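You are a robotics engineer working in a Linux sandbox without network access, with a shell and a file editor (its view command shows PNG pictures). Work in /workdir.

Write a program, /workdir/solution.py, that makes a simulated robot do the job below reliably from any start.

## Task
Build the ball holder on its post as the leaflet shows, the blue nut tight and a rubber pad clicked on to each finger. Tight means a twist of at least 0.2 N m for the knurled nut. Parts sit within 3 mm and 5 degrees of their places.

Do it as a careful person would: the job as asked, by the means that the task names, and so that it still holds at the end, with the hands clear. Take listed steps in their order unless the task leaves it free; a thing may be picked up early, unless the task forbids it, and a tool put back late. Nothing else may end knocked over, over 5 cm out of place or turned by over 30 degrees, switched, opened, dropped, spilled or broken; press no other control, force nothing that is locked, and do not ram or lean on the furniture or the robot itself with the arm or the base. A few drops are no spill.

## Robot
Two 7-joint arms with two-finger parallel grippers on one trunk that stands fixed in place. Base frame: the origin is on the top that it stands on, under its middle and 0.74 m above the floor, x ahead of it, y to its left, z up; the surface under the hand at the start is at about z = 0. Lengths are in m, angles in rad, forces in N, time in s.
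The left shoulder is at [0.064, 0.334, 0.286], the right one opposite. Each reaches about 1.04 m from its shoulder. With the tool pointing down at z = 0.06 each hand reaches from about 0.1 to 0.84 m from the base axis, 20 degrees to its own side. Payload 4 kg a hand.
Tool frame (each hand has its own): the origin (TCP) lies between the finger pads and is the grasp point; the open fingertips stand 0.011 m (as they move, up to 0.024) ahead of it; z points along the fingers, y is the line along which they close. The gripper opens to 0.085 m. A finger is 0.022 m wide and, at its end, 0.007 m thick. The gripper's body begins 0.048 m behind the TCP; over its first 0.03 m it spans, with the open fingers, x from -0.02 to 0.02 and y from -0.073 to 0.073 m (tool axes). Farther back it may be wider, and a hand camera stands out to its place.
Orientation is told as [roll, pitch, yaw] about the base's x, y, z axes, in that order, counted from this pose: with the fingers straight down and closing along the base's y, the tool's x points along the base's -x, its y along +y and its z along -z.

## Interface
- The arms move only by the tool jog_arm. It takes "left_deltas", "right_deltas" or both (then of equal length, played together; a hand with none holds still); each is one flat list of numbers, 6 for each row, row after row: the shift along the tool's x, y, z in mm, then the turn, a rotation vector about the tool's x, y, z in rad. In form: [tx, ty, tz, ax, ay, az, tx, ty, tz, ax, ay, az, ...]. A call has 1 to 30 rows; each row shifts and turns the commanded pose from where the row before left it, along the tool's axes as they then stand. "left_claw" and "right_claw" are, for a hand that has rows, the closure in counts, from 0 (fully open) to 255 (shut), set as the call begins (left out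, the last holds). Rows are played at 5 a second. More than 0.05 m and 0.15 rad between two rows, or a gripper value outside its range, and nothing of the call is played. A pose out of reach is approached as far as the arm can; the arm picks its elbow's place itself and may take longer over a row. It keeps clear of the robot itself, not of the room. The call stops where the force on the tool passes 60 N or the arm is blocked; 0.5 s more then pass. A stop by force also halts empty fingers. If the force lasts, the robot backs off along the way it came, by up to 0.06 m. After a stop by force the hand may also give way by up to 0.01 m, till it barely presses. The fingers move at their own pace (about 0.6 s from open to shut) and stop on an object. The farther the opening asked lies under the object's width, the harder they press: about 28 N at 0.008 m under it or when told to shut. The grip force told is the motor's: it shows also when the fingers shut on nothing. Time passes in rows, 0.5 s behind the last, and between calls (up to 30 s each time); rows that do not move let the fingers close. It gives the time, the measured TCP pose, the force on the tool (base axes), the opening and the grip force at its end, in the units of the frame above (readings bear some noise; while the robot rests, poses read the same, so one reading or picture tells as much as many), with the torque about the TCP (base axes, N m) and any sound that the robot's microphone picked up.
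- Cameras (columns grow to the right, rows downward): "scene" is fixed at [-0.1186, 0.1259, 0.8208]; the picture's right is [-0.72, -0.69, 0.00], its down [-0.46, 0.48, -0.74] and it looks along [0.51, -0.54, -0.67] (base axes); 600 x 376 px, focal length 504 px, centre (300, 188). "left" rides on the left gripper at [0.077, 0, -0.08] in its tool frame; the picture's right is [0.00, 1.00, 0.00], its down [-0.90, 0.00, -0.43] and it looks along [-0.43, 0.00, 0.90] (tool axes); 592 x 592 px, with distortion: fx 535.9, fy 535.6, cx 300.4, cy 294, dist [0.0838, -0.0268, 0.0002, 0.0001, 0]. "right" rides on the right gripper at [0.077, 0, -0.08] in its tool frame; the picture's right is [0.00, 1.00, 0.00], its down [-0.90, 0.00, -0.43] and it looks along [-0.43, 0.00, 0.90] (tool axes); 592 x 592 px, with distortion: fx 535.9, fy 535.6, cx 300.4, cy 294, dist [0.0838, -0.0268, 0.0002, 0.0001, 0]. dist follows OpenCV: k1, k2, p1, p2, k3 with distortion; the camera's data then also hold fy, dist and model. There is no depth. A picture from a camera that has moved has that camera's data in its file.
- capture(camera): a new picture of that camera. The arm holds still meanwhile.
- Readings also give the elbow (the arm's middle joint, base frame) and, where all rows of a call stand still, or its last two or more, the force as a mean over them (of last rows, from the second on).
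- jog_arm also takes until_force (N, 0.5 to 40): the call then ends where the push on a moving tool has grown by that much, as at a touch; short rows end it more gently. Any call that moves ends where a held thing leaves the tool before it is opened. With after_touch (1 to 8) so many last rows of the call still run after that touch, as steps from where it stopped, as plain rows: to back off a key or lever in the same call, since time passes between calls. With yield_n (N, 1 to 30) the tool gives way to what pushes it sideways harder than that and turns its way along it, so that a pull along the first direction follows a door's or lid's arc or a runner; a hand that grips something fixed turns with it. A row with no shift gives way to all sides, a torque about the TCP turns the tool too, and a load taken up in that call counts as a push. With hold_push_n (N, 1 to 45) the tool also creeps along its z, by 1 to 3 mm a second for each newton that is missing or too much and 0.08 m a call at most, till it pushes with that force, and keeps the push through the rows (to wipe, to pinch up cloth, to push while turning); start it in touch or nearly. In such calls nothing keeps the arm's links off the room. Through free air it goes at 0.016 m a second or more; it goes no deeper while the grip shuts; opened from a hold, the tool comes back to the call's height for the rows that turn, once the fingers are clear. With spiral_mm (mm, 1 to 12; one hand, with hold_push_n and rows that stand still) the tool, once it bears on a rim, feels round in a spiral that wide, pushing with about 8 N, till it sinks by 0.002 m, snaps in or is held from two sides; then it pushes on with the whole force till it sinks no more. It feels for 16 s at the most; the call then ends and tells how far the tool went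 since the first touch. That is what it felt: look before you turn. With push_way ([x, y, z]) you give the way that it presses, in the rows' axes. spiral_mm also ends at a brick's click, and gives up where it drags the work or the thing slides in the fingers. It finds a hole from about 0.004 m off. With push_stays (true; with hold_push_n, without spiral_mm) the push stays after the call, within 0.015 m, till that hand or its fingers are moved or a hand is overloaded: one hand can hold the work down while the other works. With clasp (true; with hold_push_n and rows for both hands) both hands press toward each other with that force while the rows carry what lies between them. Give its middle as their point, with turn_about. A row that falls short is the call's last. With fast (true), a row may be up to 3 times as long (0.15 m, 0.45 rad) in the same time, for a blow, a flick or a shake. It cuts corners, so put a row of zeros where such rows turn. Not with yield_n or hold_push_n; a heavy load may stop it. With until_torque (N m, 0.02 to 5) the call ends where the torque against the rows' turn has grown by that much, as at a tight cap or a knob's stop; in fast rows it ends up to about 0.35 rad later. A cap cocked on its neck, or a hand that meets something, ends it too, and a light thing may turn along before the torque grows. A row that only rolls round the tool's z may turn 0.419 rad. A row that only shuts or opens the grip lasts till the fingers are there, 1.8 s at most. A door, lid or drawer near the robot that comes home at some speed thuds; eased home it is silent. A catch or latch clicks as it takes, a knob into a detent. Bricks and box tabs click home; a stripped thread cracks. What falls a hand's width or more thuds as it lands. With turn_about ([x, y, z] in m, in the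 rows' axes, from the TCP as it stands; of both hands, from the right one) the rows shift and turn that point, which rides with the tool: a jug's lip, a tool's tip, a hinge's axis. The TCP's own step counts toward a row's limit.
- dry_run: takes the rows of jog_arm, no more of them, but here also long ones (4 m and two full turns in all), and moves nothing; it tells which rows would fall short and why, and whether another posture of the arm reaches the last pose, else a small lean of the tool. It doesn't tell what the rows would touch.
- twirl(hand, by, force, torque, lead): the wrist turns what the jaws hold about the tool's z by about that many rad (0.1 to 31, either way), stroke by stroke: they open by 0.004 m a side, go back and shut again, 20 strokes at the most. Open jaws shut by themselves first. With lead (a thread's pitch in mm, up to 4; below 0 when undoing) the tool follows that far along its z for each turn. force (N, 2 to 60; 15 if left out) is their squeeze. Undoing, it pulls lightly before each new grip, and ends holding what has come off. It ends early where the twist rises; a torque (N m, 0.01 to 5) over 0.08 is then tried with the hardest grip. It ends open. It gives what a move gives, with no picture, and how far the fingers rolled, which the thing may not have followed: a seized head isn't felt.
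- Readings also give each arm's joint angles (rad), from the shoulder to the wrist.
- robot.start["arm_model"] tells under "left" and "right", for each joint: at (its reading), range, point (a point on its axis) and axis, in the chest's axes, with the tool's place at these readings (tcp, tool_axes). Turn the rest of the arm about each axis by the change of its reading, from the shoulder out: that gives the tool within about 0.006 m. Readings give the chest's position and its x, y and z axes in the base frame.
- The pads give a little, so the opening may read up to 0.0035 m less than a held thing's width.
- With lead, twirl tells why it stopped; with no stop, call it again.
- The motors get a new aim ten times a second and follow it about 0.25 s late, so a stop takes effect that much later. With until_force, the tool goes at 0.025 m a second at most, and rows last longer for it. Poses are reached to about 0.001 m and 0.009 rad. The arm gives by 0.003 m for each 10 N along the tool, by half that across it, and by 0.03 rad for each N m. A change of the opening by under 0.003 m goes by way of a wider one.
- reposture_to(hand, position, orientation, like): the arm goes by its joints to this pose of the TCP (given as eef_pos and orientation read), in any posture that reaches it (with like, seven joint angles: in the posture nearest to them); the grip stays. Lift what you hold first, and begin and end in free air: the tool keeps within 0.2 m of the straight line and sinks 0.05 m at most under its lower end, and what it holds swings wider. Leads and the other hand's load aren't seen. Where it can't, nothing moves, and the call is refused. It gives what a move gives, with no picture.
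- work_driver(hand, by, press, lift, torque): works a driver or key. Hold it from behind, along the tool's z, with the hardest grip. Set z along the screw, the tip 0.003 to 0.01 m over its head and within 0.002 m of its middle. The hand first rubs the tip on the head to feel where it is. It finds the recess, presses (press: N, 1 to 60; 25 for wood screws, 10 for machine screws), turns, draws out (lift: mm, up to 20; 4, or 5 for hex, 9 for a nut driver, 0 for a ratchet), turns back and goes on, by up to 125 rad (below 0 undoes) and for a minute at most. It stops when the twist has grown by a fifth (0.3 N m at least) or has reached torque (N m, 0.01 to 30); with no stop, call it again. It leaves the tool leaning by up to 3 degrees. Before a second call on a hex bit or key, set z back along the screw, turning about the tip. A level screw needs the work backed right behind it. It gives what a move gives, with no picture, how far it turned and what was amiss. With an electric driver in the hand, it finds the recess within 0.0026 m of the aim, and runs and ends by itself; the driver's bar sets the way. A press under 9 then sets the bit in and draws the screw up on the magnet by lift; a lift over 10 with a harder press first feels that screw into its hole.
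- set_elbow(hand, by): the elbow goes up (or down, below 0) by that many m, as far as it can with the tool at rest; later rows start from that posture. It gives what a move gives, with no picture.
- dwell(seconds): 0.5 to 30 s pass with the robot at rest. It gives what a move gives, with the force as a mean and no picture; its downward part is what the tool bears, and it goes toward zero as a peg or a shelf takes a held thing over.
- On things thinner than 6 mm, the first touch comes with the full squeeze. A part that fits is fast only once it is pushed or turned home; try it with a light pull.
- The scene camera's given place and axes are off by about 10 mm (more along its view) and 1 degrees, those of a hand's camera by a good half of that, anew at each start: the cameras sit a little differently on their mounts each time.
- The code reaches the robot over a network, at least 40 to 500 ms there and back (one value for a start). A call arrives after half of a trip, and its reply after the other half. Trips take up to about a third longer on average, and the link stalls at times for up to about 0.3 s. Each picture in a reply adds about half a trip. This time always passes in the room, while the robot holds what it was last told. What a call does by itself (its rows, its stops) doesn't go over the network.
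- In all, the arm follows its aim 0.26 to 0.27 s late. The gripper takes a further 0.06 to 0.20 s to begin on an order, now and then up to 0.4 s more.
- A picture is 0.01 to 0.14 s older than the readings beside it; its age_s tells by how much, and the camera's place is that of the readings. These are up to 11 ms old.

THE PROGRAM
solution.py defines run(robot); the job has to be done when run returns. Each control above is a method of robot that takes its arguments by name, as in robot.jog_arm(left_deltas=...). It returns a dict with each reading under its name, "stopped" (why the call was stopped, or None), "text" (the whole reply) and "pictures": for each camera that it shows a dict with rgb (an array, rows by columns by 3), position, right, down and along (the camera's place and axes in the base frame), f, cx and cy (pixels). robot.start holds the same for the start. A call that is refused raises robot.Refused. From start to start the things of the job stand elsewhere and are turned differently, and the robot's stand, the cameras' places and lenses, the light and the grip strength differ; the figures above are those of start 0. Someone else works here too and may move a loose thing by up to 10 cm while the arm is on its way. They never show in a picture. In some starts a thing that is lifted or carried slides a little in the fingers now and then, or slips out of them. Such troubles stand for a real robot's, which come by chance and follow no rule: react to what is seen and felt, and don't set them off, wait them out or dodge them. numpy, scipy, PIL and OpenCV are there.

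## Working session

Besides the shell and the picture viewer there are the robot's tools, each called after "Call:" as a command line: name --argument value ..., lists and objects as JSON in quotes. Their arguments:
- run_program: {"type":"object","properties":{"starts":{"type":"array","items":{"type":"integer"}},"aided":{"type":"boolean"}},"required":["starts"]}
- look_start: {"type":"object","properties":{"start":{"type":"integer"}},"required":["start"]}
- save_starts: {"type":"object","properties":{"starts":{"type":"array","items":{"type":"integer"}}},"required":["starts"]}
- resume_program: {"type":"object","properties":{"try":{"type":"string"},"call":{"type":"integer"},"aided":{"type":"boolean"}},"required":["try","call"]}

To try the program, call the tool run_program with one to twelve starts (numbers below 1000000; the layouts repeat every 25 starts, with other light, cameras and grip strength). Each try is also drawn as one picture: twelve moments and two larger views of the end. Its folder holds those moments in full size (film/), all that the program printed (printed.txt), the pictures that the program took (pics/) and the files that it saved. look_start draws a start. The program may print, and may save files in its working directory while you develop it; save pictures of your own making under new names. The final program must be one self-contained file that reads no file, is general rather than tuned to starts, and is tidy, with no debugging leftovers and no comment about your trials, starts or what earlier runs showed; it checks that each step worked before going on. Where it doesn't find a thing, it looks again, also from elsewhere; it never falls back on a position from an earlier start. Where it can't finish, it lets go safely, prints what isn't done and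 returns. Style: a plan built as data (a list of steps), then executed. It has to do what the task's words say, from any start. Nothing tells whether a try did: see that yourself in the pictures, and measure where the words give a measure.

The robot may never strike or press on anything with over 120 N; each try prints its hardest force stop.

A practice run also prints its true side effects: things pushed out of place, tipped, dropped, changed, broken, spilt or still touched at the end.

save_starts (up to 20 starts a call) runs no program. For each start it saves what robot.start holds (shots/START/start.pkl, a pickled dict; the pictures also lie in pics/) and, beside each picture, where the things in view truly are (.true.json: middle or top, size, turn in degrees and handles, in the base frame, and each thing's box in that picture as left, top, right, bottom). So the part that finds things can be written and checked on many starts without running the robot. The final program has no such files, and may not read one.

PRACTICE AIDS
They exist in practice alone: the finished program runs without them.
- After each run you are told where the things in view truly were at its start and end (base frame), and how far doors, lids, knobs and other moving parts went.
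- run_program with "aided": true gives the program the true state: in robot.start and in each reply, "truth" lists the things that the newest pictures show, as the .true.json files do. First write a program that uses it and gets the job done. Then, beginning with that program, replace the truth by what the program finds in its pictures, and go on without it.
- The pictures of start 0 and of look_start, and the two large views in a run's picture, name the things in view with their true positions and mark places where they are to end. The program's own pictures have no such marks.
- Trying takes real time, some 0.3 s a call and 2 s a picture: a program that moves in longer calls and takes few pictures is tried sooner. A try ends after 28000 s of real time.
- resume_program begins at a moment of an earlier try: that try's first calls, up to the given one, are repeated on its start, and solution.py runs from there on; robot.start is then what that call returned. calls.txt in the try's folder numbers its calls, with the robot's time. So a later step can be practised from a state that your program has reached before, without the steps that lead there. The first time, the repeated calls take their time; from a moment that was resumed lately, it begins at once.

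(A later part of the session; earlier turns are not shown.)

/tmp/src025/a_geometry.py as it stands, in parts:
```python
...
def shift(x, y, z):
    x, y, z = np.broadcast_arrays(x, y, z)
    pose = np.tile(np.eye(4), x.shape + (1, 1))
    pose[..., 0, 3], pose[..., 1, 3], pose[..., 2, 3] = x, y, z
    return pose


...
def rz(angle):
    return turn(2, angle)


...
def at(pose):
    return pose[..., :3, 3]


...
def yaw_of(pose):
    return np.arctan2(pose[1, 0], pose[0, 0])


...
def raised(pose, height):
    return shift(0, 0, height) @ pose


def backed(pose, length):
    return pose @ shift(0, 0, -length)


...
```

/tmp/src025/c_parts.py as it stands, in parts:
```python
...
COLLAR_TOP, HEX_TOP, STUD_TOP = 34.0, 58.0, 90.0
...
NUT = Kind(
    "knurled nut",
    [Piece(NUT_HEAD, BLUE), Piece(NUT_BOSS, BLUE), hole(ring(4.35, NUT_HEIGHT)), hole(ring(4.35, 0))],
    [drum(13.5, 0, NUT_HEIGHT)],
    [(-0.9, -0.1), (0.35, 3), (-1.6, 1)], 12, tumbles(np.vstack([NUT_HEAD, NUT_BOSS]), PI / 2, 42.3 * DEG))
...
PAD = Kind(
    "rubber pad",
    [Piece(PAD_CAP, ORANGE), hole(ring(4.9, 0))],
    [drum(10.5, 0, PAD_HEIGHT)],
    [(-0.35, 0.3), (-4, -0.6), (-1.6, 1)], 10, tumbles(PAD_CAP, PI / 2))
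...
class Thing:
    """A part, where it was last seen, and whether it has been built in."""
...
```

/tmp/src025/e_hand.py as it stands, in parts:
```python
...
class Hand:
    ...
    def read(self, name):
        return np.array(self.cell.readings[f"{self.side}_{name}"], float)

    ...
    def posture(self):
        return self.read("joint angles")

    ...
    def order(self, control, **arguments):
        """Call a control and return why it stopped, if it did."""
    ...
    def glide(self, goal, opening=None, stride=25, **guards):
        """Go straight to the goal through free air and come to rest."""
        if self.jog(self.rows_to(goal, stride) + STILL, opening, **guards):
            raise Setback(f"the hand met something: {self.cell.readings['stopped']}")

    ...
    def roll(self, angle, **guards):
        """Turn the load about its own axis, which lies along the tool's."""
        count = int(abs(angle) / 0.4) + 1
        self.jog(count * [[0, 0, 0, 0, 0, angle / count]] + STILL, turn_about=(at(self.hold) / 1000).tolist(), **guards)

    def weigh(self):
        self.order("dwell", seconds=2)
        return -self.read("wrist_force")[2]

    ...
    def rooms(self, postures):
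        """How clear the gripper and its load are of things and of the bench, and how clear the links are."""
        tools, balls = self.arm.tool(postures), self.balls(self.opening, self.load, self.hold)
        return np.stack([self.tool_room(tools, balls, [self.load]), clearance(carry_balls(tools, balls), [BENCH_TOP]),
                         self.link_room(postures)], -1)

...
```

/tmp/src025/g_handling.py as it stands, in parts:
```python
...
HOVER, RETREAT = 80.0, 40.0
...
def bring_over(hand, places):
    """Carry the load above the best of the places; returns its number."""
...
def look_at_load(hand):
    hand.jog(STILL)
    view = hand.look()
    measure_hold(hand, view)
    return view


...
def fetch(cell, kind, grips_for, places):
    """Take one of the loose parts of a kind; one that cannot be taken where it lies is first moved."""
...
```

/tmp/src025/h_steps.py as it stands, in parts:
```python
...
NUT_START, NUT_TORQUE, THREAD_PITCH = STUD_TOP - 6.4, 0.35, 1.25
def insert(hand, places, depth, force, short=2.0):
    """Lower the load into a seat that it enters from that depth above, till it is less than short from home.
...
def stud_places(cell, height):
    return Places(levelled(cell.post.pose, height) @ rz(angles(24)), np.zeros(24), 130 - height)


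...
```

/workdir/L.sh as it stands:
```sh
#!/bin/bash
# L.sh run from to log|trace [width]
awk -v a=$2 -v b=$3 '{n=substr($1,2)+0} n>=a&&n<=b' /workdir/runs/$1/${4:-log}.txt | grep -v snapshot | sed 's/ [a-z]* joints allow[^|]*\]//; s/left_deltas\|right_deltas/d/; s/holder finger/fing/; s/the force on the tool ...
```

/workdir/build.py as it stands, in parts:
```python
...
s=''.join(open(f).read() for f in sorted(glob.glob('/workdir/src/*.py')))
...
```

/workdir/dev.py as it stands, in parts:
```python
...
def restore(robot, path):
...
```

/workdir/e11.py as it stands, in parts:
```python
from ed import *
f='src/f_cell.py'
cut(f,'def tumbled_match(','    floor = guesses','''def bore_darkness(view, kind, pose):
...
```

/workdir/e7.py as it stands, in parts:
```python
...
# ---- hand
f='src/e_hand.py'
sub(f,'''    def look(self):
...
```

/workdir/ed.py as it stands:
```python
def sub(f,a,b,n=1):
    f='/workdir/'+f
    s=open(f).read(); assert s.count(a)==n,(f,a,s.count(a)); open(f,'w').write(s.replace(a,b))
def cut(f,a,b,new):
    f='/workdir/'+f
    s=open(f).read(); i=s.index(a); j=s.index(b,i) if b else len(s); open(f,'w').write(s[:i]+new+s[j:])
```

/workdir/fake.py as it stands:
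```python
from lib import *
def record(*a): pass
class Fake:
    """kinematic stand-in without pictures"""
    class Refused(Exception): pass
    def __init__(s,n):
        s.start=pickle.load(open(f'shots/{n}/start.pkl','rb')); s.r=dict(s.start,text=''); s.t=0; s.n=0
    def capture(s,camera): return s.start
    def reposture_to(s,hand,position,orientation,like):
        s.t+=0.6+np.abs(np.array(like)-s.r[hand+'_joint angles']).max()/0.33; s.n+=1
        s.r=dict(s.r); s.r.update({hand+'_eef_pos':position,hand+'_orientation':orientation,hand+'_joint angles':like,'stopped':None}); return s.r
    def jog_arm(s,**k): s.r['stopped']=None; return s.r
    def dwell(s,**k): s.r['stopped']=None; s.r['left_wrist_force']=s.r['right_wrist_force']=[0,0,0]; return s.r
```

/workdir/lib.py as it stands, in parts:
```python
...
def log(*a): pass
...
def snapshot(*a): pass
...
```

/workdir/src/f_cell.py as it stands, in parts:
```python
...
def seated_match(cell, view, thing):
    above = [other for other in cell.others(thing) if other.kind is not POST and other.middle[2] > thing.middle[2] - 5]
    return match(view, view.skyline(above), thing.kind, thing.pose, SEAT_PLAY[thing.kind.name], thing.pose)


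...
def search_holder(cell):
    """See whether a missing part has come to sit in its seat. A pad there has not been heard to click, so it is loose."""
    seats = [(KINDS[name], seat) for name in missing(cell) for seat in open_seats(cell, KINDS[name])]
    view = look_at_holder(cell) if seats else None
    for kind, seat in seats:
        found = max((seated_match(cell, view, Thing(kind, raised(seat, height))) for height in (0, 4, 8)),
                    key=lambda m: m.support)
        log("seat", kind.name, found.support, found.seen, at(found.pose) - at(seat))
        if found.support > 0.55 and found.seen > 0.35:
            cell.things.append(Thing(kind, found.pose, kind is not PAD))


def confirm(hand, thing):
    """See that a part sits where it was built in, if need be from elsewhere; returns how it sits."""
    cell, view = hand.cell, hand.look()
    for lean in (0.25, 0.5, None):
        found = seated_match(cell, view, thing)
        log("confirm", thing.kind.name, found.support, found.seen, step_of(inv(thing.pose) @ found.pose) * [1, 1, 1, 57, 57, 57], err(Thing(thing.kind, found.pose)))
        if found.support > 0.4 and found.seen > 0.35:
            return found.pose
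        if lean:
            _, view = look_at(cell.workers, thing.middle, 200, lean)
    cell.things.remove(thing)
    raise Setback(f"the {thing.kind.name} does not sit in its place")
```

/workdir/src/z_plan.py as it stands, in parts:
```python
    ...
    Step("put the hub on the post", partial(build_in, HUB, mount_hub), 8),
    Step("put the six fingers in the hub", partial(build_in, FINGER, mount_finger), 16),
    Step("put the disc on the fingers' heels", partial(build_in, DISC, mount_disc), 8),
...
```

```bash
cd /workdir; grep -h -H "SETBACK\|recentred\|again\|seat [a-z]\| lie \|turned\|twirl\|gone\|no view" runs/025_start*/log.txt | sed 's/runs.025_start//; s/.log.txt//; s/the twist at the wrist rose to the torque asked for/TIGHT/; s/put the six fingers in the hub/fingers/' | cut -c1-200
```

```text
10:[39 56] lie knurled nut 0.00 0.22 0.25 1.57 0.30 0.42
10:[39 56] lie rubber pad 0.00 0.13 0.13 1.57 0.20 0.27
10:[225 403] spiral [ 0.93 -0.52  0.76 -0.57  1.39 -0.09] False and): it sank and bears again, or is held from two sides; the com
10:[285 537] SETBACK fingers Setback('the finger sticks in the hub')
10:[293 550] seat holder finger 0.17 1.00 [0.09 0.08 7.92]
10:[293 550] seat holder finger 0.91 1.00 [-0.33  0.35  3.56]
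10:[293 550] seat holder finger 0.18 1.00 [-0.56 -0.35  0.19]
10:[304 583] SETBACK fingers Setback('the finger sticks in the hub')
10:[312 596] seat holder finger 0.83 1.00 [ 0.2   0.52 -0.17]
10:[312 596] seat holder finger 0.11 1.00 [-0.12  0.19  0.39]
10:[312 596] seat holder finger 0.10 1.00 [-0.37 -0.1   8.81]
10:[357 688] spiral [-0.57 -0.46  0.83 -0.35  1.17  0.67] False and): it sank and bears again, or is held from two sides; the com
10:[374 723] SETBACK fingers Setback('the finger sticks in the hub')
10:[382 736] seat holder finger 0.89 1.00 [-0.32 -0.32  1.41]
10:[382 736] seat holder finger 0.14 1.00 [ 0.18 -0.46 -1.13]
10:[517 987] turned -0.50 0.51 None
10:[519 1054] twirl None [ 314.8 -480.3  107.2]
10:[526 1126] twirl None [ 314.9 -479.6  105. ]
10:[533 1189] twirl TIGHT [ 315.  -479.9  102.7]
10:[603 1304] spiral [ 0.54 -2.44 -1.01  0.52  0.2  -0.05] True and): it sank and bears again, or is held from two sides; the com
10:[610 1317] lie knurled nut 0.00 0.27 0.41 3.14 0.26 0.44
10:[610 1317] lie knurled nut 0.00 0.13 0.41 0.74 0.20 0.50
10:[646 1383] spiral [-0.36 -0.43 -0.25  0.11  0.26  0.01] True and): it sank and bears again, or is held from two sides; the com
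11:[187 389] spiral [ 3.32  0.72 -1.12 -0.4   1.38  3.13] False and): it sank and bears again, or is held from two sides; the com
11:[208 430] spiral [ 1.46  0.96  1.1  -0.52  1.38  0.13] False and): it sank and bears again, or is held from two sides; the com
11:[305 678] spiral [-0.09  0.45  0.43 -0.35 -0.37 -1.27] False nd): it sank and bears again, or is held from two sides; the comm
11:[346 793] spiral [ 2.86 -4.42 -0.99 -0.93  0.4   2.34] False nd): it sank and bears again, or is held from two sides; the comm
11:[388 923] spiral [ 1.94  1.27 -2.75 -1.61  0.88  1.81] False nd): it sank and bears again, or is held from two sides; the comm
11:[448 1031] spiral [ 0.1   0.1   0.    0.2   0.52 -0.06] False and): it sank and bears again, or is held from two sides; the com
11:[449 1034] turned -0.50 0.83 None
11:[451 1101] twirl None [315.4  20.1 106.1]
11:[459 1175] twirl None [315.3  20.1 104.8]
11:[467 1269] twirl TIGHT [315.   20.5 103.3]
12:[89 186] SETBACK clear the space round the post Setback('the jaws did not close on the rubber pad')
12:[94 194] lie rubber pad 0.00 0.00 0.00 1.57 0.00 0.00
12:[389 806] turned -1.10 2.85 None
12:[391 868] twirl None [315.   19.6 105.4]
12:[398 939] twirl None [314.9  19.8 105.4]
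12:[405 1014] twirl TIGHT [315.1  20.2 103.2]
12:[520 1234] spiral [-1.01  2.05 -1.83 -0.49 -1.02 -0.39] True and): it sank and bears again, or is held from two sides; the com
13:[217 452] SETBACK fingers Setback('no free way for the arm')
13:[365 821] turned -0.10 0.85 None
13:[367 887] twirl None [315.5  20.  107.2]
13:[374 960] twirl None [315.   19.5 105.5]
13:[382 1015] twirl TIGHT [315.   19.6 104. ]
6:[59 88] lie knurled nut 0.00 0.15 0.17 1.57 0.31 0.31
6:[59 88] lie knurled nut 0.00 0.16 0.23 1.57 0.33 0.43
6:[59 88] lie rubber pad 0.00 0.19 0.19 1.57 0.33 0.33
6:[304 543] spiral [ 0.59  1.31  0.33  0.01  1.01 -0.26] False and): it sank and bears again, or is held from two sides; the com
6:[329 601] spiral [ 2.55 -1.36 -2.39 -0.79  0.59  3.28] False nd): it sank and bears again, or is held from two sides; the comm
6:[347 639] SETBACK fingers Setback('the finger sticks in the hub')
6:[355 651] seat holder finger 0.94 1.00 [0.56 0.1  0.84]
6:[355 651] seat holder finger 0.17 1.00 [-0.5   0.29  0.27]
6:[355 651] seat holder finger 0.16 1.00 [-0.28 -0.23  4.  ]
6:[366 675] SETBACK fingers Setback('the finger sticks in the hub')
6:[374 685] seat holder finger 0.17 1.00 [-0.03  0.23  0.19]
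6:[374 685] seat holder finger 0.19 1.00 [-0.24  0.13  0.23]
6:[374 685] seat holder finger 0.96 1.00 [ 0.34 -0.08  3.81]
6:[559 1035] turned -0.70 0.47 None
6:[561 1103] twirl None [ 265.3 -130.3  105.3]
6:[563 1105] SETBACK screw the nut tight Setback('no free way for the arm')
6:[566 1110] SETBACK screw the nut tight Setback('no free way for the arm')
6:[569 1115] SETBACK screw the nut tight Setback('no free way for the arm')
6:[572 1119] SETBACK screw the nut tight Setback('no free way for the arm')
6:[575 1124] SETBACK screw the nut tight Setback('no free way for the arm')
6:[583 1201] twirl None [ 264.7 -129.8  102.4]
6:[591 1254] twirl TIGHT [ 265.  -130.   101.8]
7:[60 94] lie knurled nut 0.00 0.27 0.31 1.57 0.31 0.42
7:[343 671] SETBACK fingers Setback('the finger sticks in the hub')
7:[352 690] seat holder finger 0.94 1.00 [ 0.06 -0.42  3.81]
7:[352 690] seat holder finger 0.17 1.00 [-0.03  0.11  7.87]
7:[418 852] spiral [ 1.06 -0.51 -0.55 -0.7  -0.01  0.45] False nd): it sank and bears again, or is held from two sides; the comm
7:[478 955] turned -1.20 2.79 None
7:[480 1016] twirl None [ 264.7 -129.9  107.6]
7:[487 1084] twirl None [ 265.1 -129.8  106.2]
7:[493 1160] twirl None [ 264.7 -130.   102.8]
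7:[499 1193] twirl TIGHT [ 264.9 -130.2  102.9]
7:[656 1452] spiral [-0.22 -0.1  -0.96  0.11  0.03  0.01] True nd): it sank and bears again, or is held from two sides; the comm
8:[39 51] lie knurled nut 0.00 0.33 0.50 0.74 0.59 0.76
8:[39 51] lie knurled nut 0.00 0.45 0.49 0.74 0.60 0.66
8:[39 51] lie knurled nut 0.00 0.39 0.43 0.74 0.59 0.64
8:[125 216] spiral [ 0.22  3.68 -0.49  0.02  0.06 -1.09] False and): it sank and bears again, or is held from two sides; the com
8:[147 264] spiral [ 2.46 -0.55  0.4  -1.13  3.56  1.82] False and): it sank and bears again, or is held from two sides; the com
8:[208 400] SETBACK fingers Setback('the finger sticks in the hub')
8:[216 414] seat holder finger 0.09 1.00 [-0.1   0.7  10.02]
8:[216 414] seat holder finger 0.14 1.00 [ 0.27 -0.24 -0.92]
8:[216 414] seat holder finger 0.93 1.00 [0.53 0.34 1.99]
8:[227 438] SETBACK fingers Setback('the finger sticks in the hub')
8:[235 451] seat holder finger 0.09 1.00 [ 0.29 -0.12 -0.88]
8:[235 451] seat holder finger 0.85 1.00 [0.35 0.35 2.04]
8:[235 451] seat holder finger 0.15 1.00 [ 0.13 -0.19 -0.64]
8:[365 678] spiral [-0.02 -0.72  1.36 -0.58  0.29  0.95] False and): it sank and bears again, or is held from two sides; the com
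8:[443 795] spiral [-0.09  0.17 -0.59  0.38  0.31  0.57] False and): it sank and bears again, or is held from two sides; the com
8:[444 799] turned -0.69 0.85 None
8:[446 866] twirl None [ 314.5 -479.7  106.4]
8:[454 939] twirl None [ 314.7 -479.9  105. ]
8:[461 991] twirl TIGHT [ 315.  -480.   102.9]
9:[40 61] lie knurled nut 0.00 0.10 -0.00 0.74 0.63 0.68
9:[40 61] lie knurled nut 0.00 0.31 0.50 0.74 0.53 0.75
9:[40 61] lie knurled nut 0.00 0.44 0.49 0.74 0.64 0.70
9:[182 340] spiral [ 0.31  1.6   0.18 -0.58  0.99  0.08] False and): it sank and bears again, or is held from two sides; the com
9:[232 462] spiral [-0.25 -0.13  3.13 -0.23  1.04 -0.86] False and): it sank and bears again, or is held from two sides; the com
9:[240 473] gone holder finger ([ 217.76 -128.03   10.6 ])
9:[277 565] spiral [ 2.19 -0.62  2.38 -0.43  1.62  0.6 ] False and): it sank and bears again, or is held from two sides; the com
9:[425 851] lie knurled nut 0.00 0.13 0.13 0.74 0.71 1.01
9:[442 881] turned -2.40 1.05 None
9:[444 948] twirl None [ 314.8 -480.3  104.3]
9:[452 1023] twirl None [ 314.7 -480.6  104.3]
9:[459 1075] twirl TIGHT [ 315.  -480.1  104.2]
9:[478 1099] SETBACK click a pad on to each finger Setback('the jaws did not close on the rubber pad')
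9:[483 1106] lie rubber pad 0.00 0.00 0.00 1.57 0.00 0.00
9:[584 1279] spiral [-1.52 -1.1  -1.44  0.16  0.04 -0.11] True and): it sank and bears again, or is held from two sides; the com
```

View /workdir/runs/025_start6/film.png

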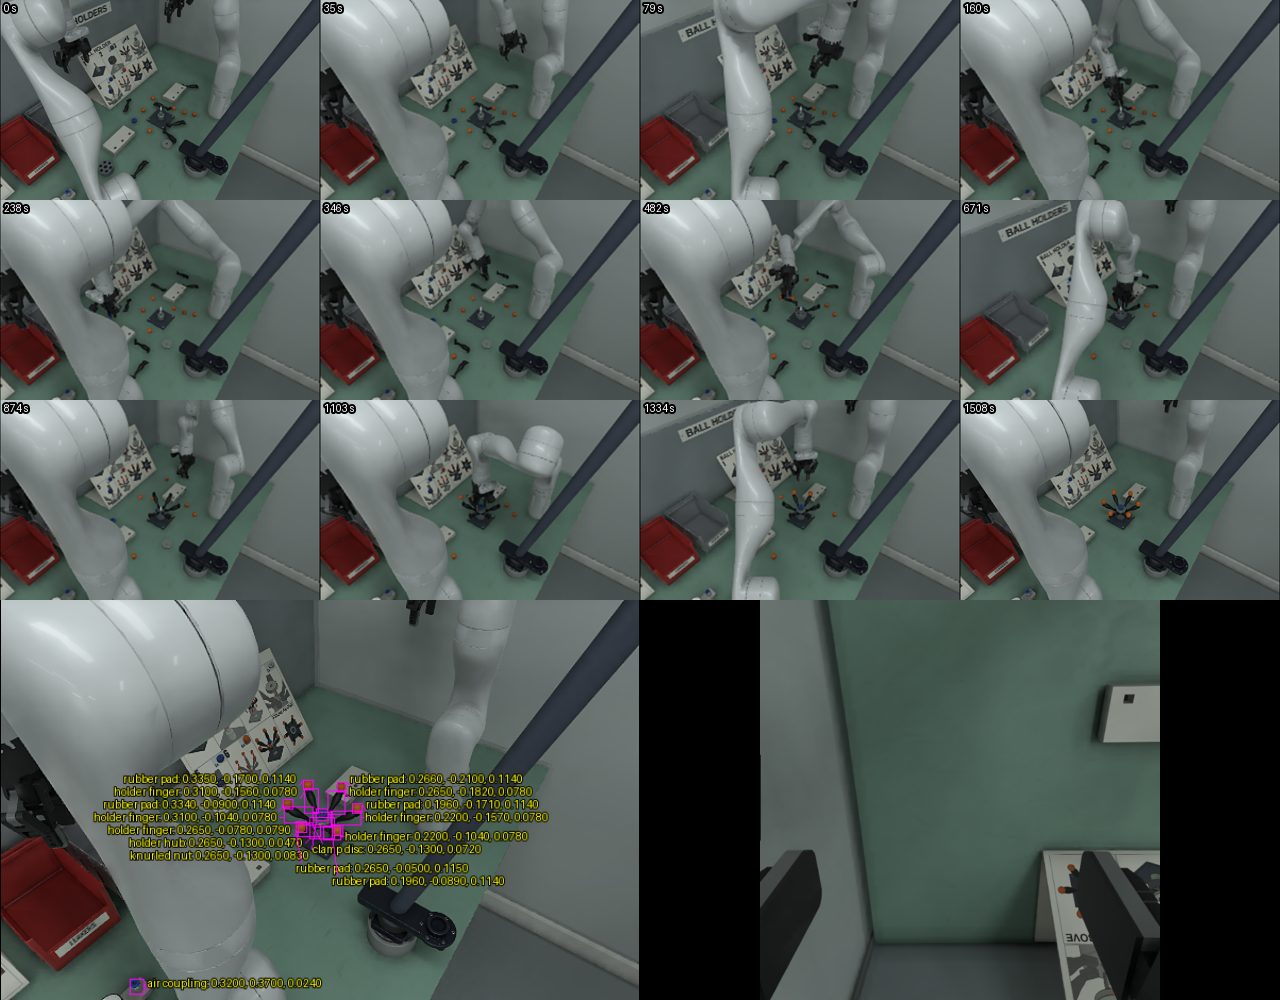

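```bash
cd /workdir; for s in 6 7 8 9 10 11 12 13; do echo "== $s: $(grep dwell runs/025_start$s/trace.txt | cut -c1-12 | tr '\n' ' ')"; done; ./L.sh 025_start10 277 286 trace 200; python - <<'E'
import os; os.chdir('/workdir')
E
head -c 1500 runs/025_start10/calls.txt; grep -n "dwell" runs/025_start10/calls.txt | head -3
```

```text
== 6: [344 630.7]  [363 667.6]  [382 702.5]  [448 830.0]  
== 7: [288 568.4]  [340 662.8]  [359 706.0]  
== 8: [205 392.3]  [224 429.3]  [243 465.2]  [310 578.0]  
== 9: [308 622.8]  
== 10: [282 528.8]  [301 573.6]  [320 617.2]  [371 713.6]  [389 751.9]  
== 11: [294 650.4]  
== 12: 
== 13: 
[277 519.0] jog_arm {'d': [0.39, 0.16, 30.21, -0.0, -0.0, 0.0, 3], 'right_claw': 212} -> [ 288.5 -495.2 135.2] w14.6 F[0.0, -0.3, 0.4] M[0.02, 0.03, -0.01]
[278 522.0] jog_arm {'d': [-0.79, -0.2, 49.43, -0.0, -0.0, -0.01, 3], 'until_force': 5.0} -> [ 291.7 -494.8 85.6] w14.6 F[-0.1, -0.1, 0.7] M[-0.02, 0.0, 0.01]
[279 523.2] jog_arm {'d': [0.43, 0.63, -0.14, 0.0, 0.0, -0.0, 2], 'until_force': 5.0} -> [ 291.9 -494.9 85.8] w14.6 F[0.6, -0.6, -0.1] M[0.0, 0.0, 0.05]
[280 524.3] jog_arm {'d': [0.0, 0.0, 0.0, 0.0, 0.0, 0.0, 1], 'right_claw': 255} -> [ 291.7 -494.7 85.9] w10.9 F[-0.39, 0.19, 0.34] M[0.02, 0.02, 0.05]
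[281 526.1] jog_arm {'d': [-0.65, 0.04, -19.64, 0.0, 0.0, 0.0, 5], 'until_force': 20} -> [ 291.5 -493.8 104.9] w10.9 F[0.5, 0.5, 0.6] M[-0.01, 0.05, 0.01]
[282 528.8] dwell {'seconds': 2} -> [ 291.4 -493.8 104.7] w10.9 F[-0.1, -0.02, -0.2] M[-0.01, 0.0, 0.01] 
[283 533.7] jog_arm {'d': [1.01, -0.06, 30.64, -0.0, 0.0, -0.0, 26], 'until_force': 8} -> [ 291.1 -493.4 85.8] w10.9 F[0.2, -0.8, 1.3] M[-0.05, -0.01, -0.01] | stopped in row 21 (right hand): FORCE
[284 534.9] jog_arm {'d': [0.0, 0.0, 0.0, 0.0, 0.0, 0.0, 1], 'right_claw': 207} -> [ 290.5 -492.5 86. ] w15.6 F[0.15, -0.14, 0.1] M[0.02, 0.03, 0.03]
[285 537.4] jog_arm {'d': [-0.0, -0.0, -40.0, -0.0, 0.0, 0.0, 8], 'until_force': 5.0} -> [ 289.6 -494. 125.4] w15.6 F[0.8, 0.5, 0.0] M[-0.03, -0.02, 0.04]
[286 538.6] jog_arm {'d': [0.0, 0.0, 0.0, 0.0, 0.0, 0.0, 1], 'right_claw': 196} -> [ 289.5 -493.9 125.2] w19.7 F[0.24, 0.31, -0.07] M[-0.02, 0.0, -0.02]
1 0.1 s capture
2 3.1 s reposture_to
3 4.1 s reposture_to
4 5.9 s reposture_to
5 6.8 s jog_arm
6 7.1 s capture
7 9.5 s reposture_to
8 10.5 s jog_arm
9 10.7 s capture
10 13.5 s reposture_to
11 14.5 s jog_arm
12 14.7 s capture
13 17.2 s reposture_to
14 18.2 s jog_arm
15 18.4 s capture
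16 22.8 s reposture_to
17 23.8 s jog_arm
18 24.0 s capture
19 29.7 s reposture_to
20 30.7 s jog_arm
21 30.9 s capture
22 36.1 s reposture_to
23 37.0 s jog_arm
24 37.3 s capture
25 40.2 s reposture_to
26 41.2 s jog_arm
27 41.4 s capture
28 43.6 s reposture_to
29 44.5 s jog_arm
30 44.8 s capture
31 47.4 s reposture_to
32 48.3 s jog_arm
33 48.6 s capture
34 51.2 s reposture_to
35 52.2 s jog_arm
36 52.5 s capture
37 55.1 s reposture_to
38 56.1 s jog_arm
39 56.4 s capture
40 75.5 s reposture_to
41 76.4 s jog_arm
42 76.7 s capture
43 79.8 s jog_arm
44 82.7 s jog_arm
45 83.9 s jog_arm
46 85.3 s jog_arm
47 86.7 s jog_arm
48 88.0 s jog_arm
49 88.3 s capture
50 90.3 s reposture_to
51 91.3 s jog_arm
52 91.6 s capture
53 94.4 s jog_arm
54 96.7 s jog_arm
55 98.1 s jog_arm
56 100.7 s jog_arm
57 103.3 s jog_arm
58 103.5 s capture
59 111.9 s reposture_to
60 112.9 s jog_arm
61 113.1 s capture
62 117.0 s jog_arm
63 120.0 s jog_arm
64 121.2 s jog_arm
65 122.6 s jog_arm
66 123.9 s jog_arm
67 125.3 s jog_arm
68 125.6 s capture
69 128.1 s reposture_to
70 129.1 s jog_arm
71 129.3 s capture
72 132.2 s jog_arm
73 134.9 s jog_arm
74 136.1 s jog_arm
75 138.7 s jog_arm
76 141.2 s jog_arm
77 141.5 s capture
78 145.3 s repostu282:282 528.8 s dwell
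301:301 573.6 s dwell
320:320 617.2 s dwell
```

```bash
cd /workdir; ./L.sh 025_start6 548 584 log 200;  ./L.sh 025_start6 558 580 trace 230; ./L.sh 025_start13 205 230 log 200; ./L.sh 025_start9 420 430 log 200
```

```text
[549 1018] hold knurled nut (0.91, 0.90) 0.79 [-0. -0. 0. -0. -0. 0.] E[-0.3 -0.2 0. 0. -0.9]
[551 1022] carry 0 1.45 [ 0.75 0.18 -0.02 2.23 -0. 0.73 2.13]
[554 1024] hold knurled nut (0.91, 0.92) 0.79 [ 0. 0. 0. -0. -0. 0.] E[-0.2 0.3 0. 0. -0.8]
[557 1030] touch -4.50
[558 1031] seat -0.00 False
[559 1035] turned -0.70 0.47 None
[561 1103] twirl None [ 265.3 -130.3 105.3]
[563 1105] confirm knurled nut 0.95 1.00 [-0.54 0.2 -1.73 0. 0. 0. ] E[-0.4 0.1 0.4 0. 0. ]
[563 1105] SETBACK screw the nut tight Setback('no free way for the arm')
[566 1110] confirm knurled nut 0.92 1.00 [-0.47 0.18 -1.08 0. 0. 0. ] E[-0.3 0. -0.7 0. 0. ]
[566 1110] SETBACK screw the nut tight Setback('no free way for the arm')
[569 1115] confirm knurled nut 0.92 1.00 [-0.27 -0.15 -0.72 0. 0. 0. ] E[-0.1 -0.3 -1.4 0. 0. ]
[569 1115] SETBACK screw the nut tight Setback('no free way for the arm')
[572 1119] confirm knurled nut 0.87 1.00 [-0.12 -0.26 -0.56 0. 0. 0. ] E[ 0.1 -0.4 -2. 0. 0. ]
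[572 1119] SETBACK screw the nut tight Setback('no free way for the arm')
[575 1124] confirm knurled nut 0.88 1.00 [-0.12 -0.39 0.02 0. 0. 0. ] E[ 0.1 -0.5 -2. 0. 0. ]
[575 1124] SETBACK screw the nut tight Setback('no free way for the arm')
[578 1128] confirm knurled nut 0.91 1.00 [-0.1 -0.35 0.55 0. 0. 0. ] E[ 0.1 -0.5 -1.4 0. 0. ]
[583 1201] twirl None [ 264.7 -129.8 102.4]
[558 1031.4] jog_arm {'d': [0.0, -0.06, 8.9, 0.0, -0.0, 0.0, 9], 'until_force': 3} -> [ 265.4 -130.2 110.4] w28.1 F[0.4, 0.4, -0.3] M[0.02, 0.03, -0.03] | stopped in row 2 (right hand): FORCE
[559 1035.1] jog_arm {'d': [0.0, 0.0, 0.0, 0.0, 0.0, 1.9, 6], 'turn_about': [0.0, -0.0, 0.027], 'hold_push_n': 3, 'until_torque': 0.2} -> [ 264.6 -130.3 109.7] w28.1 F[-0.1, -0.2, 3.6] M[-0.06, -0.05, 0.02]
[560 1036.8] jog_arm {'d': [0.01, 0.01, -5.0, 0.0, -0.0, -0.0, 11], 'until_force': 4} -> [ 264.6 -130.3 109.7] w28.1 F[0.1, -0.5, -0.8] M[-0.03, 0.0, -0.01] | stopped in row 6 (right hand): FORCE
[561 1103.0] twirl {'by': 20, 'torque': 0.35, 'lead': 1.25} -> [ 265.3 -130.3 105.3] w41.2 F[0.17, -0.11, -0.05] M[-0.01, 0.02, -0.01] fingers rolled: 17.104 | strokes: 6
[562 1105.3] jog_arm {'d': [-0.0, 0.0, -40.0, 0.0, 0.0, 0.0, 3], 'until_force': 5.0} -> [ 265.2 -129.4 146. ] w41.2 F[0.3, -0.9, 0.1] M[0.02, 0.02, 0.01]
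[563 1105.3] capture {'camera': 'right'}
[564 1107.7] jog_arm {'d': [0.0, 0.0, 0.0, 0.0, 0.0, 0.0, 1], 'right_claw': 119} -> [ 265.1 -129.4 146. ] w45.3 F[0.01, -0.09, -0.01] M[0.04, 0.04, 0.01]
[565 1110.1] jog_arm {'d': [-0.0, 0.0, -40.0, 0.0, 0.0, 0.0, 3], 'until_force': 5.0} -> [ 264.3 -129.4 185.5] w45.3 F[-0.1, 0.2, 0.4] M[-0.02, -0.01, -0.01]
[566 1110.1] capture {'camera': 'right'}
[567 1112.2] jog_arm {'d': [0.0, 0.0, 0.0, 0.0, 0.0, 0.0, 1], 'right_claw': 107} -> [ 264.2 -129.4 185.5] w48.9 F[0.05, -0.18, 0.06] M[0.0, 0.01, 0.02]
[568 1114.6] jog_arm {'d': [0.0, -0.0, -40.0, -0.0, 0.0, -0.0, 3], 'until_force': 5.0} -> [ 263.4 -129.1 224.9] w48.9 F[-0.1, 0.5, -0.6] M[-0.02, 0.01, -0.02]
[569 1114.6] capture {'camera': 'right'}
[570 1117.1] jog_arm {'d': [0.0, 0.0, 0.0, 0.0, 0.0, 0.0, 1], 'right_claw': 96} -> [ 263.4 -129.2 224.8] w53.1 F[0.14, -0.23, -0.16] M[0.0, -0.01, -0.03]
[571 1119.4] jog_arm {'d': [0.0, -0.0, -40.0, -0.0, 0.0, -0.0, 3], 'until_force': 5.0} -> [ 263.6 -128.8 265.9] w53.1 F[0.1, 0.0, -0.2] M[0.0, 0.01, 0.01]
[572 1119.4] capture {'camera': 'right'}
[573 1121.8] jog_arm {'d': [0.0, 0.0, 0.0, 0.0, 0.0, 0.0, 1], 'right_claw': 84} -> [ 263.6 -128.8 265.8] w57.2 F[0.02, -0.09, 0.18] M[0.0, 0.0, -0.02]
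[574 1124.1] jog_arm {'d': [0.0, -0.0, -40.0, -0.0, 0.0, -0.0, 3], 'until_force': 5.0} -> [ 262.7 -128.8 306.4] w57.2 F[0.2, -0.1, -1.1] M[0.01, 0.03, -0.01]
[575 1124.1] capture {'camera': 'right'}
[576 1126.1] jog_arm {'d': [0.0, 0.0, 0.0, 0.0, 0.0, 0.0, 1], 'right_claw': 71} -> [ 262.7 -128.8 306.2] w61.0 F[0.14, -0.14, -0.01] M[0.02, 0.03, 0.01]
[577 1128.5] jog_arm {'d': [0.0, -0.0, -40.0, -0.0, 0.0, -0.0, 3], 'until_force': 5.0} -> [ 262.4 -128.6 345.5] w61.0 F[0.1, 0.7, 0.3] M[-0.02, -0.02, 0.01]
[578 1128.5] capture {'camera': 'right'}
[579 1133.8] reposture_to {'position': [0.265, -0.13, 0.255], 'orientation': [0.0, -0.0, 1.052]} -> [ 265.3 -129.7 254.8] w61.0 F[0.3, -0.1, -0.2] M[0.01, 0.01, 0.03] dq0.03 
[580 1135.7] reposture_to {'position': [0.265, -0.13, 0.145], 'orientation': [0.0, 0.0, 1.052]} -> [ 265. -130.3 145.2] w61.0 F[0.2, 0.1, 0.4] M[-0.03, -0.02, -0.01] dq0.05 
[206 433] carry 0 5.32 [ 1.23 1.06 -0.67 1.59 1.32 1.83 1.51]
[208 434] hold fing (0.97, 0.98, 0.99) 0.61 [ 0.52 -0.11 -0.14 -1.58 -2.2 -0.98] E[-1. -0.3 0.4 0.5 -0.5]
[208 434] skew 0.20 hub E[ 0.1 -0.3 0. -178.2 0. ]
[211 442] touch -6.02
[212 446] seat 0.55 False
[214 447] hold fing (0.89, 0.93, 0.90) 0.57 [-0.05 0.02 -1.35 0.13 5.32 -0.42] E[-2.9 0.4 0.6 -3.5 2.1]
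[217 452] confirm fing 0.83 0.91 [-0. 0.22 0.72 0.06 -0.46 3.18] E[-0.6 -0.4 -0.1 2. -0.7]
[217 452] SETBACK put the six fingers in the hub Setback('no free way for the arm')
[225 516] take fing right [ 477.35 -108.57 10.6 ] 189.04 [-0.22 0.78 0.23 0. -0. -0.02] 13.02 54 E[-0.8 -0.3 0.5 -0.2 1.4]
[229 536] grasp fing 20.70 [-0.8 0. -1.3]
[422 846] confirm clamp disc 0.99 1.00 [-0.5 -0.28 -1.18 0. 0. -0. ] E[ 0.3 -0.4 -1.5 0. 0. ]
[425 851] lie knurled nut 0.00 0.13 0.13 0.74 0.71 1.01
[425 851] take knurled nut right [ 271.21 -830.8 6. ] 213.50 [0.32 1.31 0. 0. 0. 0.11] 2.40 16 E[ 0.2 0.2 -0.5 0. 0. ]
[429 858] grasp knurled nut 28.10 [ 0.2 0.7 -0.1]
```

```bash
cd /workdir; grep -h dwell runs/025_start*/trace.txt | sed -E 's/.*F\[[^,]*,[^,]*, ([^]]*)\].*/\1/' | tr '\n' ' '; echo; python - <<'E'
from ed import *
sub('src/e_hand.py','return -self.read("wrist_force")[2]','return -self.read("mean force")[2]')
sub('fake.py',"s.r['left_wrist_force']=s.r['right_wrist_force']","s.r['left_mean force']=s.r['right_mean force']")
cut('src/f_cell.py',"        found = max((seated_match","\n\ndef confirm",'''        fits = [seated_match(cell, view, Thing(kind, raised(seat, height))) for height in (0, 4, 8)]
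        found = max(fits, key=lambda m: m.support)
        log("seat", kind.name, found.support, found.seen, at(found.pose) - at(seat))
        if found.support > 0.55 and found.seen > 0.35:
            cell.things.append(Thing(kind, found.pose if kind is PAD else fits[0].pose, kind is not PAD))
''')
E
cat > x4.py <<'E'
def txt(hand): return ' | '.join(l for l in hand.cell.readings['text'].split('\n') if l and not l.startswith(('left_', 'right_', 'chest', 'clock', 'truth')))[:260]
def run(robot):
    cv2.setNumThreads(1)
    cell, name = restore(robot, '/workdir/runs/025_start6/state_59.pkl')
    places = stud_places(cell, NUT_START)
    hand = fetch(cell, NUT, round_grips, places)
    bring_over(hand, places)
    def say(*a): log(*a, hand.posture, hand.read('elbow') * 1000, hand.rooms(hand.posture[None])[0], txt(hand))
    say('over'); look_at_load(hand)
    place = shift(*at(places.poses[0])) @ rz(yaw_of(hand.load.pose))
    insert(hand, [place] * 3, STUD_TOP - NUT_START, 3, 1.5); say('in')
    hand.roll(1.9, hold_push_n=3, until_torque=0.2); say('rolled')
    nut, hand.load = hand.load, None; nut.is_fitted = True
    for by in (1, 1, 2.8, 2.8, 6, 20):
        hand.order("twirl", hand=hand.side, by=by, torque=NUT_TORQUE, lead=THREAD_PITCH); say('twirl', by)
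    hand.glide(backed(hand.tool, RETREAT)); say('back'); snapshot(cell, 'x')
    hand.order("set_elbow", hand=hand.side, by=0.3); say('elbow', at(hand.tool))
E
python build.py dev x4.py; ls runs/025_start6/state_* | head -3; grep "find the parts" runs/025_start6/log.txt
```

```text
-0.2 -1.52 -0.18 -0.22 -0.26 -0.05 0.04 -0.03 -0.18 -0.07 -0.32 -0.06 0.17 -1.45 -0.06 -0.32 -0.18 -0.11 
1982 lines
runs/025_start6/state_2.pkl
runs/025_start6/state_215.pkl
runs/025_start6/state_236.pkl
[59 88] == snapshot find the parts
```

Call:
resume_program --try "025_start6" --call 59 --aided true

```text
start 6: the program ran to its end; ended at 121 s after 17 calls; force stops 0; side effects: holder nut is still touched; picture: runs/026_start6/film.png
truly, at the start (base frame, m): holder hub middle [0.287, 0.218, 0.013], turned 146.0 degrees; holder finger middle [0.178, 0.143, 0.009], turned -56.0 degrees; holder finger middle [0.458, -0.099, 0.01], turned 155.0 degrees; holder finger middle [0.169, -0.064, 0.01], turned -162.0 degrees; holder finger middle [0.266, -0.423, 0.01], turned -113.0 degrees; holder finger middle [0.307, -0.2, 0.009], turned -25.0 degrees; holder finger middle [0.183, -0.141, 0.011], turned -92.0 degrees; clamp disc middle [0.157, -0.023, 0.004], turned -110.0 degrees; knurled nut middle [0.362, -0.041, 0.008], turned 9.0 degrees; rubber pad middle [0.192, -0.23, 0.009], turned -85.0 degrees; rubber pad middle [0.37, -0.122, 0.009], turned 32.0 degrees; rubber pad middle [0.263, -0.036, 0.009], turned -22.0 degrees; rubber pad middle [0.382, -0.221, 0.009], turned -96.0 degrees; rubber pad middle [0.143, -0.247, 0.009], turned -58.0 degrees; rubber pad middle [0.249, -0.224, 0.009], turned 37.0 degrees; parts bin middle [0.59, 0.195, 0.063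], turned -88.0 degrees
truly, at the end (base frame, m): holder hub middle [0.287, 0.218, 0.013], turned 146.0 degrees; holder finger middle [0.178, 0.143, 0.009], turned -56.0 degrees; holder finger middle [0.458, -0.099, 0.01], turned 155.0 degrees; holder finger middle [0.169, -0.064, 0.01], turned -162.0 degrees; holder finger middle [0.266, -0.423, 0.01], turned -113.0 degrees; holder finger middle [0.307, -0.2, 0.009], turned -25.0 degrees; holder finger middle [0.183, -0.141, 0.011], turned -92.0 degrees; clamp disc middle [0.157, -0.023, 0.004], turned -110.0 degrees; knurled nut middle [0.265, -0.13, 0.09], turned -161.0 degrees; rubber pad middle [0.192, -0.23, 0.009], turned -85.0 degrees; rubber pad middle [0.37, -0.122, 0.009], turned 32.0 degrees; rubber pad middle [0.263, -0.036, 0.009], turned -22.0 degrees; rubber pad middle [0.382, -0.221, 0.009], turned -96.0 degrees; rubber pad middle [0.143, -0.247, 0.009], turned -58.0 degrees; rubber pad middle [0.249, -0.224, 0.009], turned 37.0 degrees; finger stand middle [0.308, -0.324, 0.011], turned -89.0 degrees
ll
    self.jog(count * [[0, 0, 0, 0, 0, angle / count]] + STILL, turn_about=(at(self.hold) / 1000).tolist(), **guards)
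    ~~~~~~~~^^^^^^^^^^^^^^^^^^^^^^^^^^^^^^^^^^^^^^^^^^^^^^^^^^^^^^^^^^^^^^^^^^^^^^^^^^^^^^^^^^^^^^^^^^^^^^^^^^^^^^^^
  File "solution.py", line 730, in jog
    return self.order("jog_arm", **{f"{self.side}_deltas": np.ravel(rows).tolist()}, **guards)
           ~~~~~~~~~~^^^^^^^^^^^^^^^^^^^^^^^^^^^^^^^^^^^^^^^^^^^^^^^^^^^^^^^^^^^^^^^^^^^^^^^^^
  File "solution.py", line 724, in order
    raise Dropped("the part left the fingers")
<run_path>.Dropped: the part left the fingers

t 121.3 cpu 4 calls 76
```

```bash
cd /workdir && wc -l src/*.py && ls runs | tail -15
```

```text
  142 src/a_geometry.py
  104 src/b_arm.py
  195 src/c_parts.py
  210 src/d_vision.py
  273 src/e_hand.py
  327 src/f_cell.py
  345 src/g_handling.py
  220 src/h_steps.py
   75 src/z_plan.py
 1891 total
020_start5
020_start6
021_start1
022_start1
023_start1
024_start1
025_start10
025_start11
025_start12
025_start13
025_start6
025_start7
025_start8
025_start9
026_start6
```

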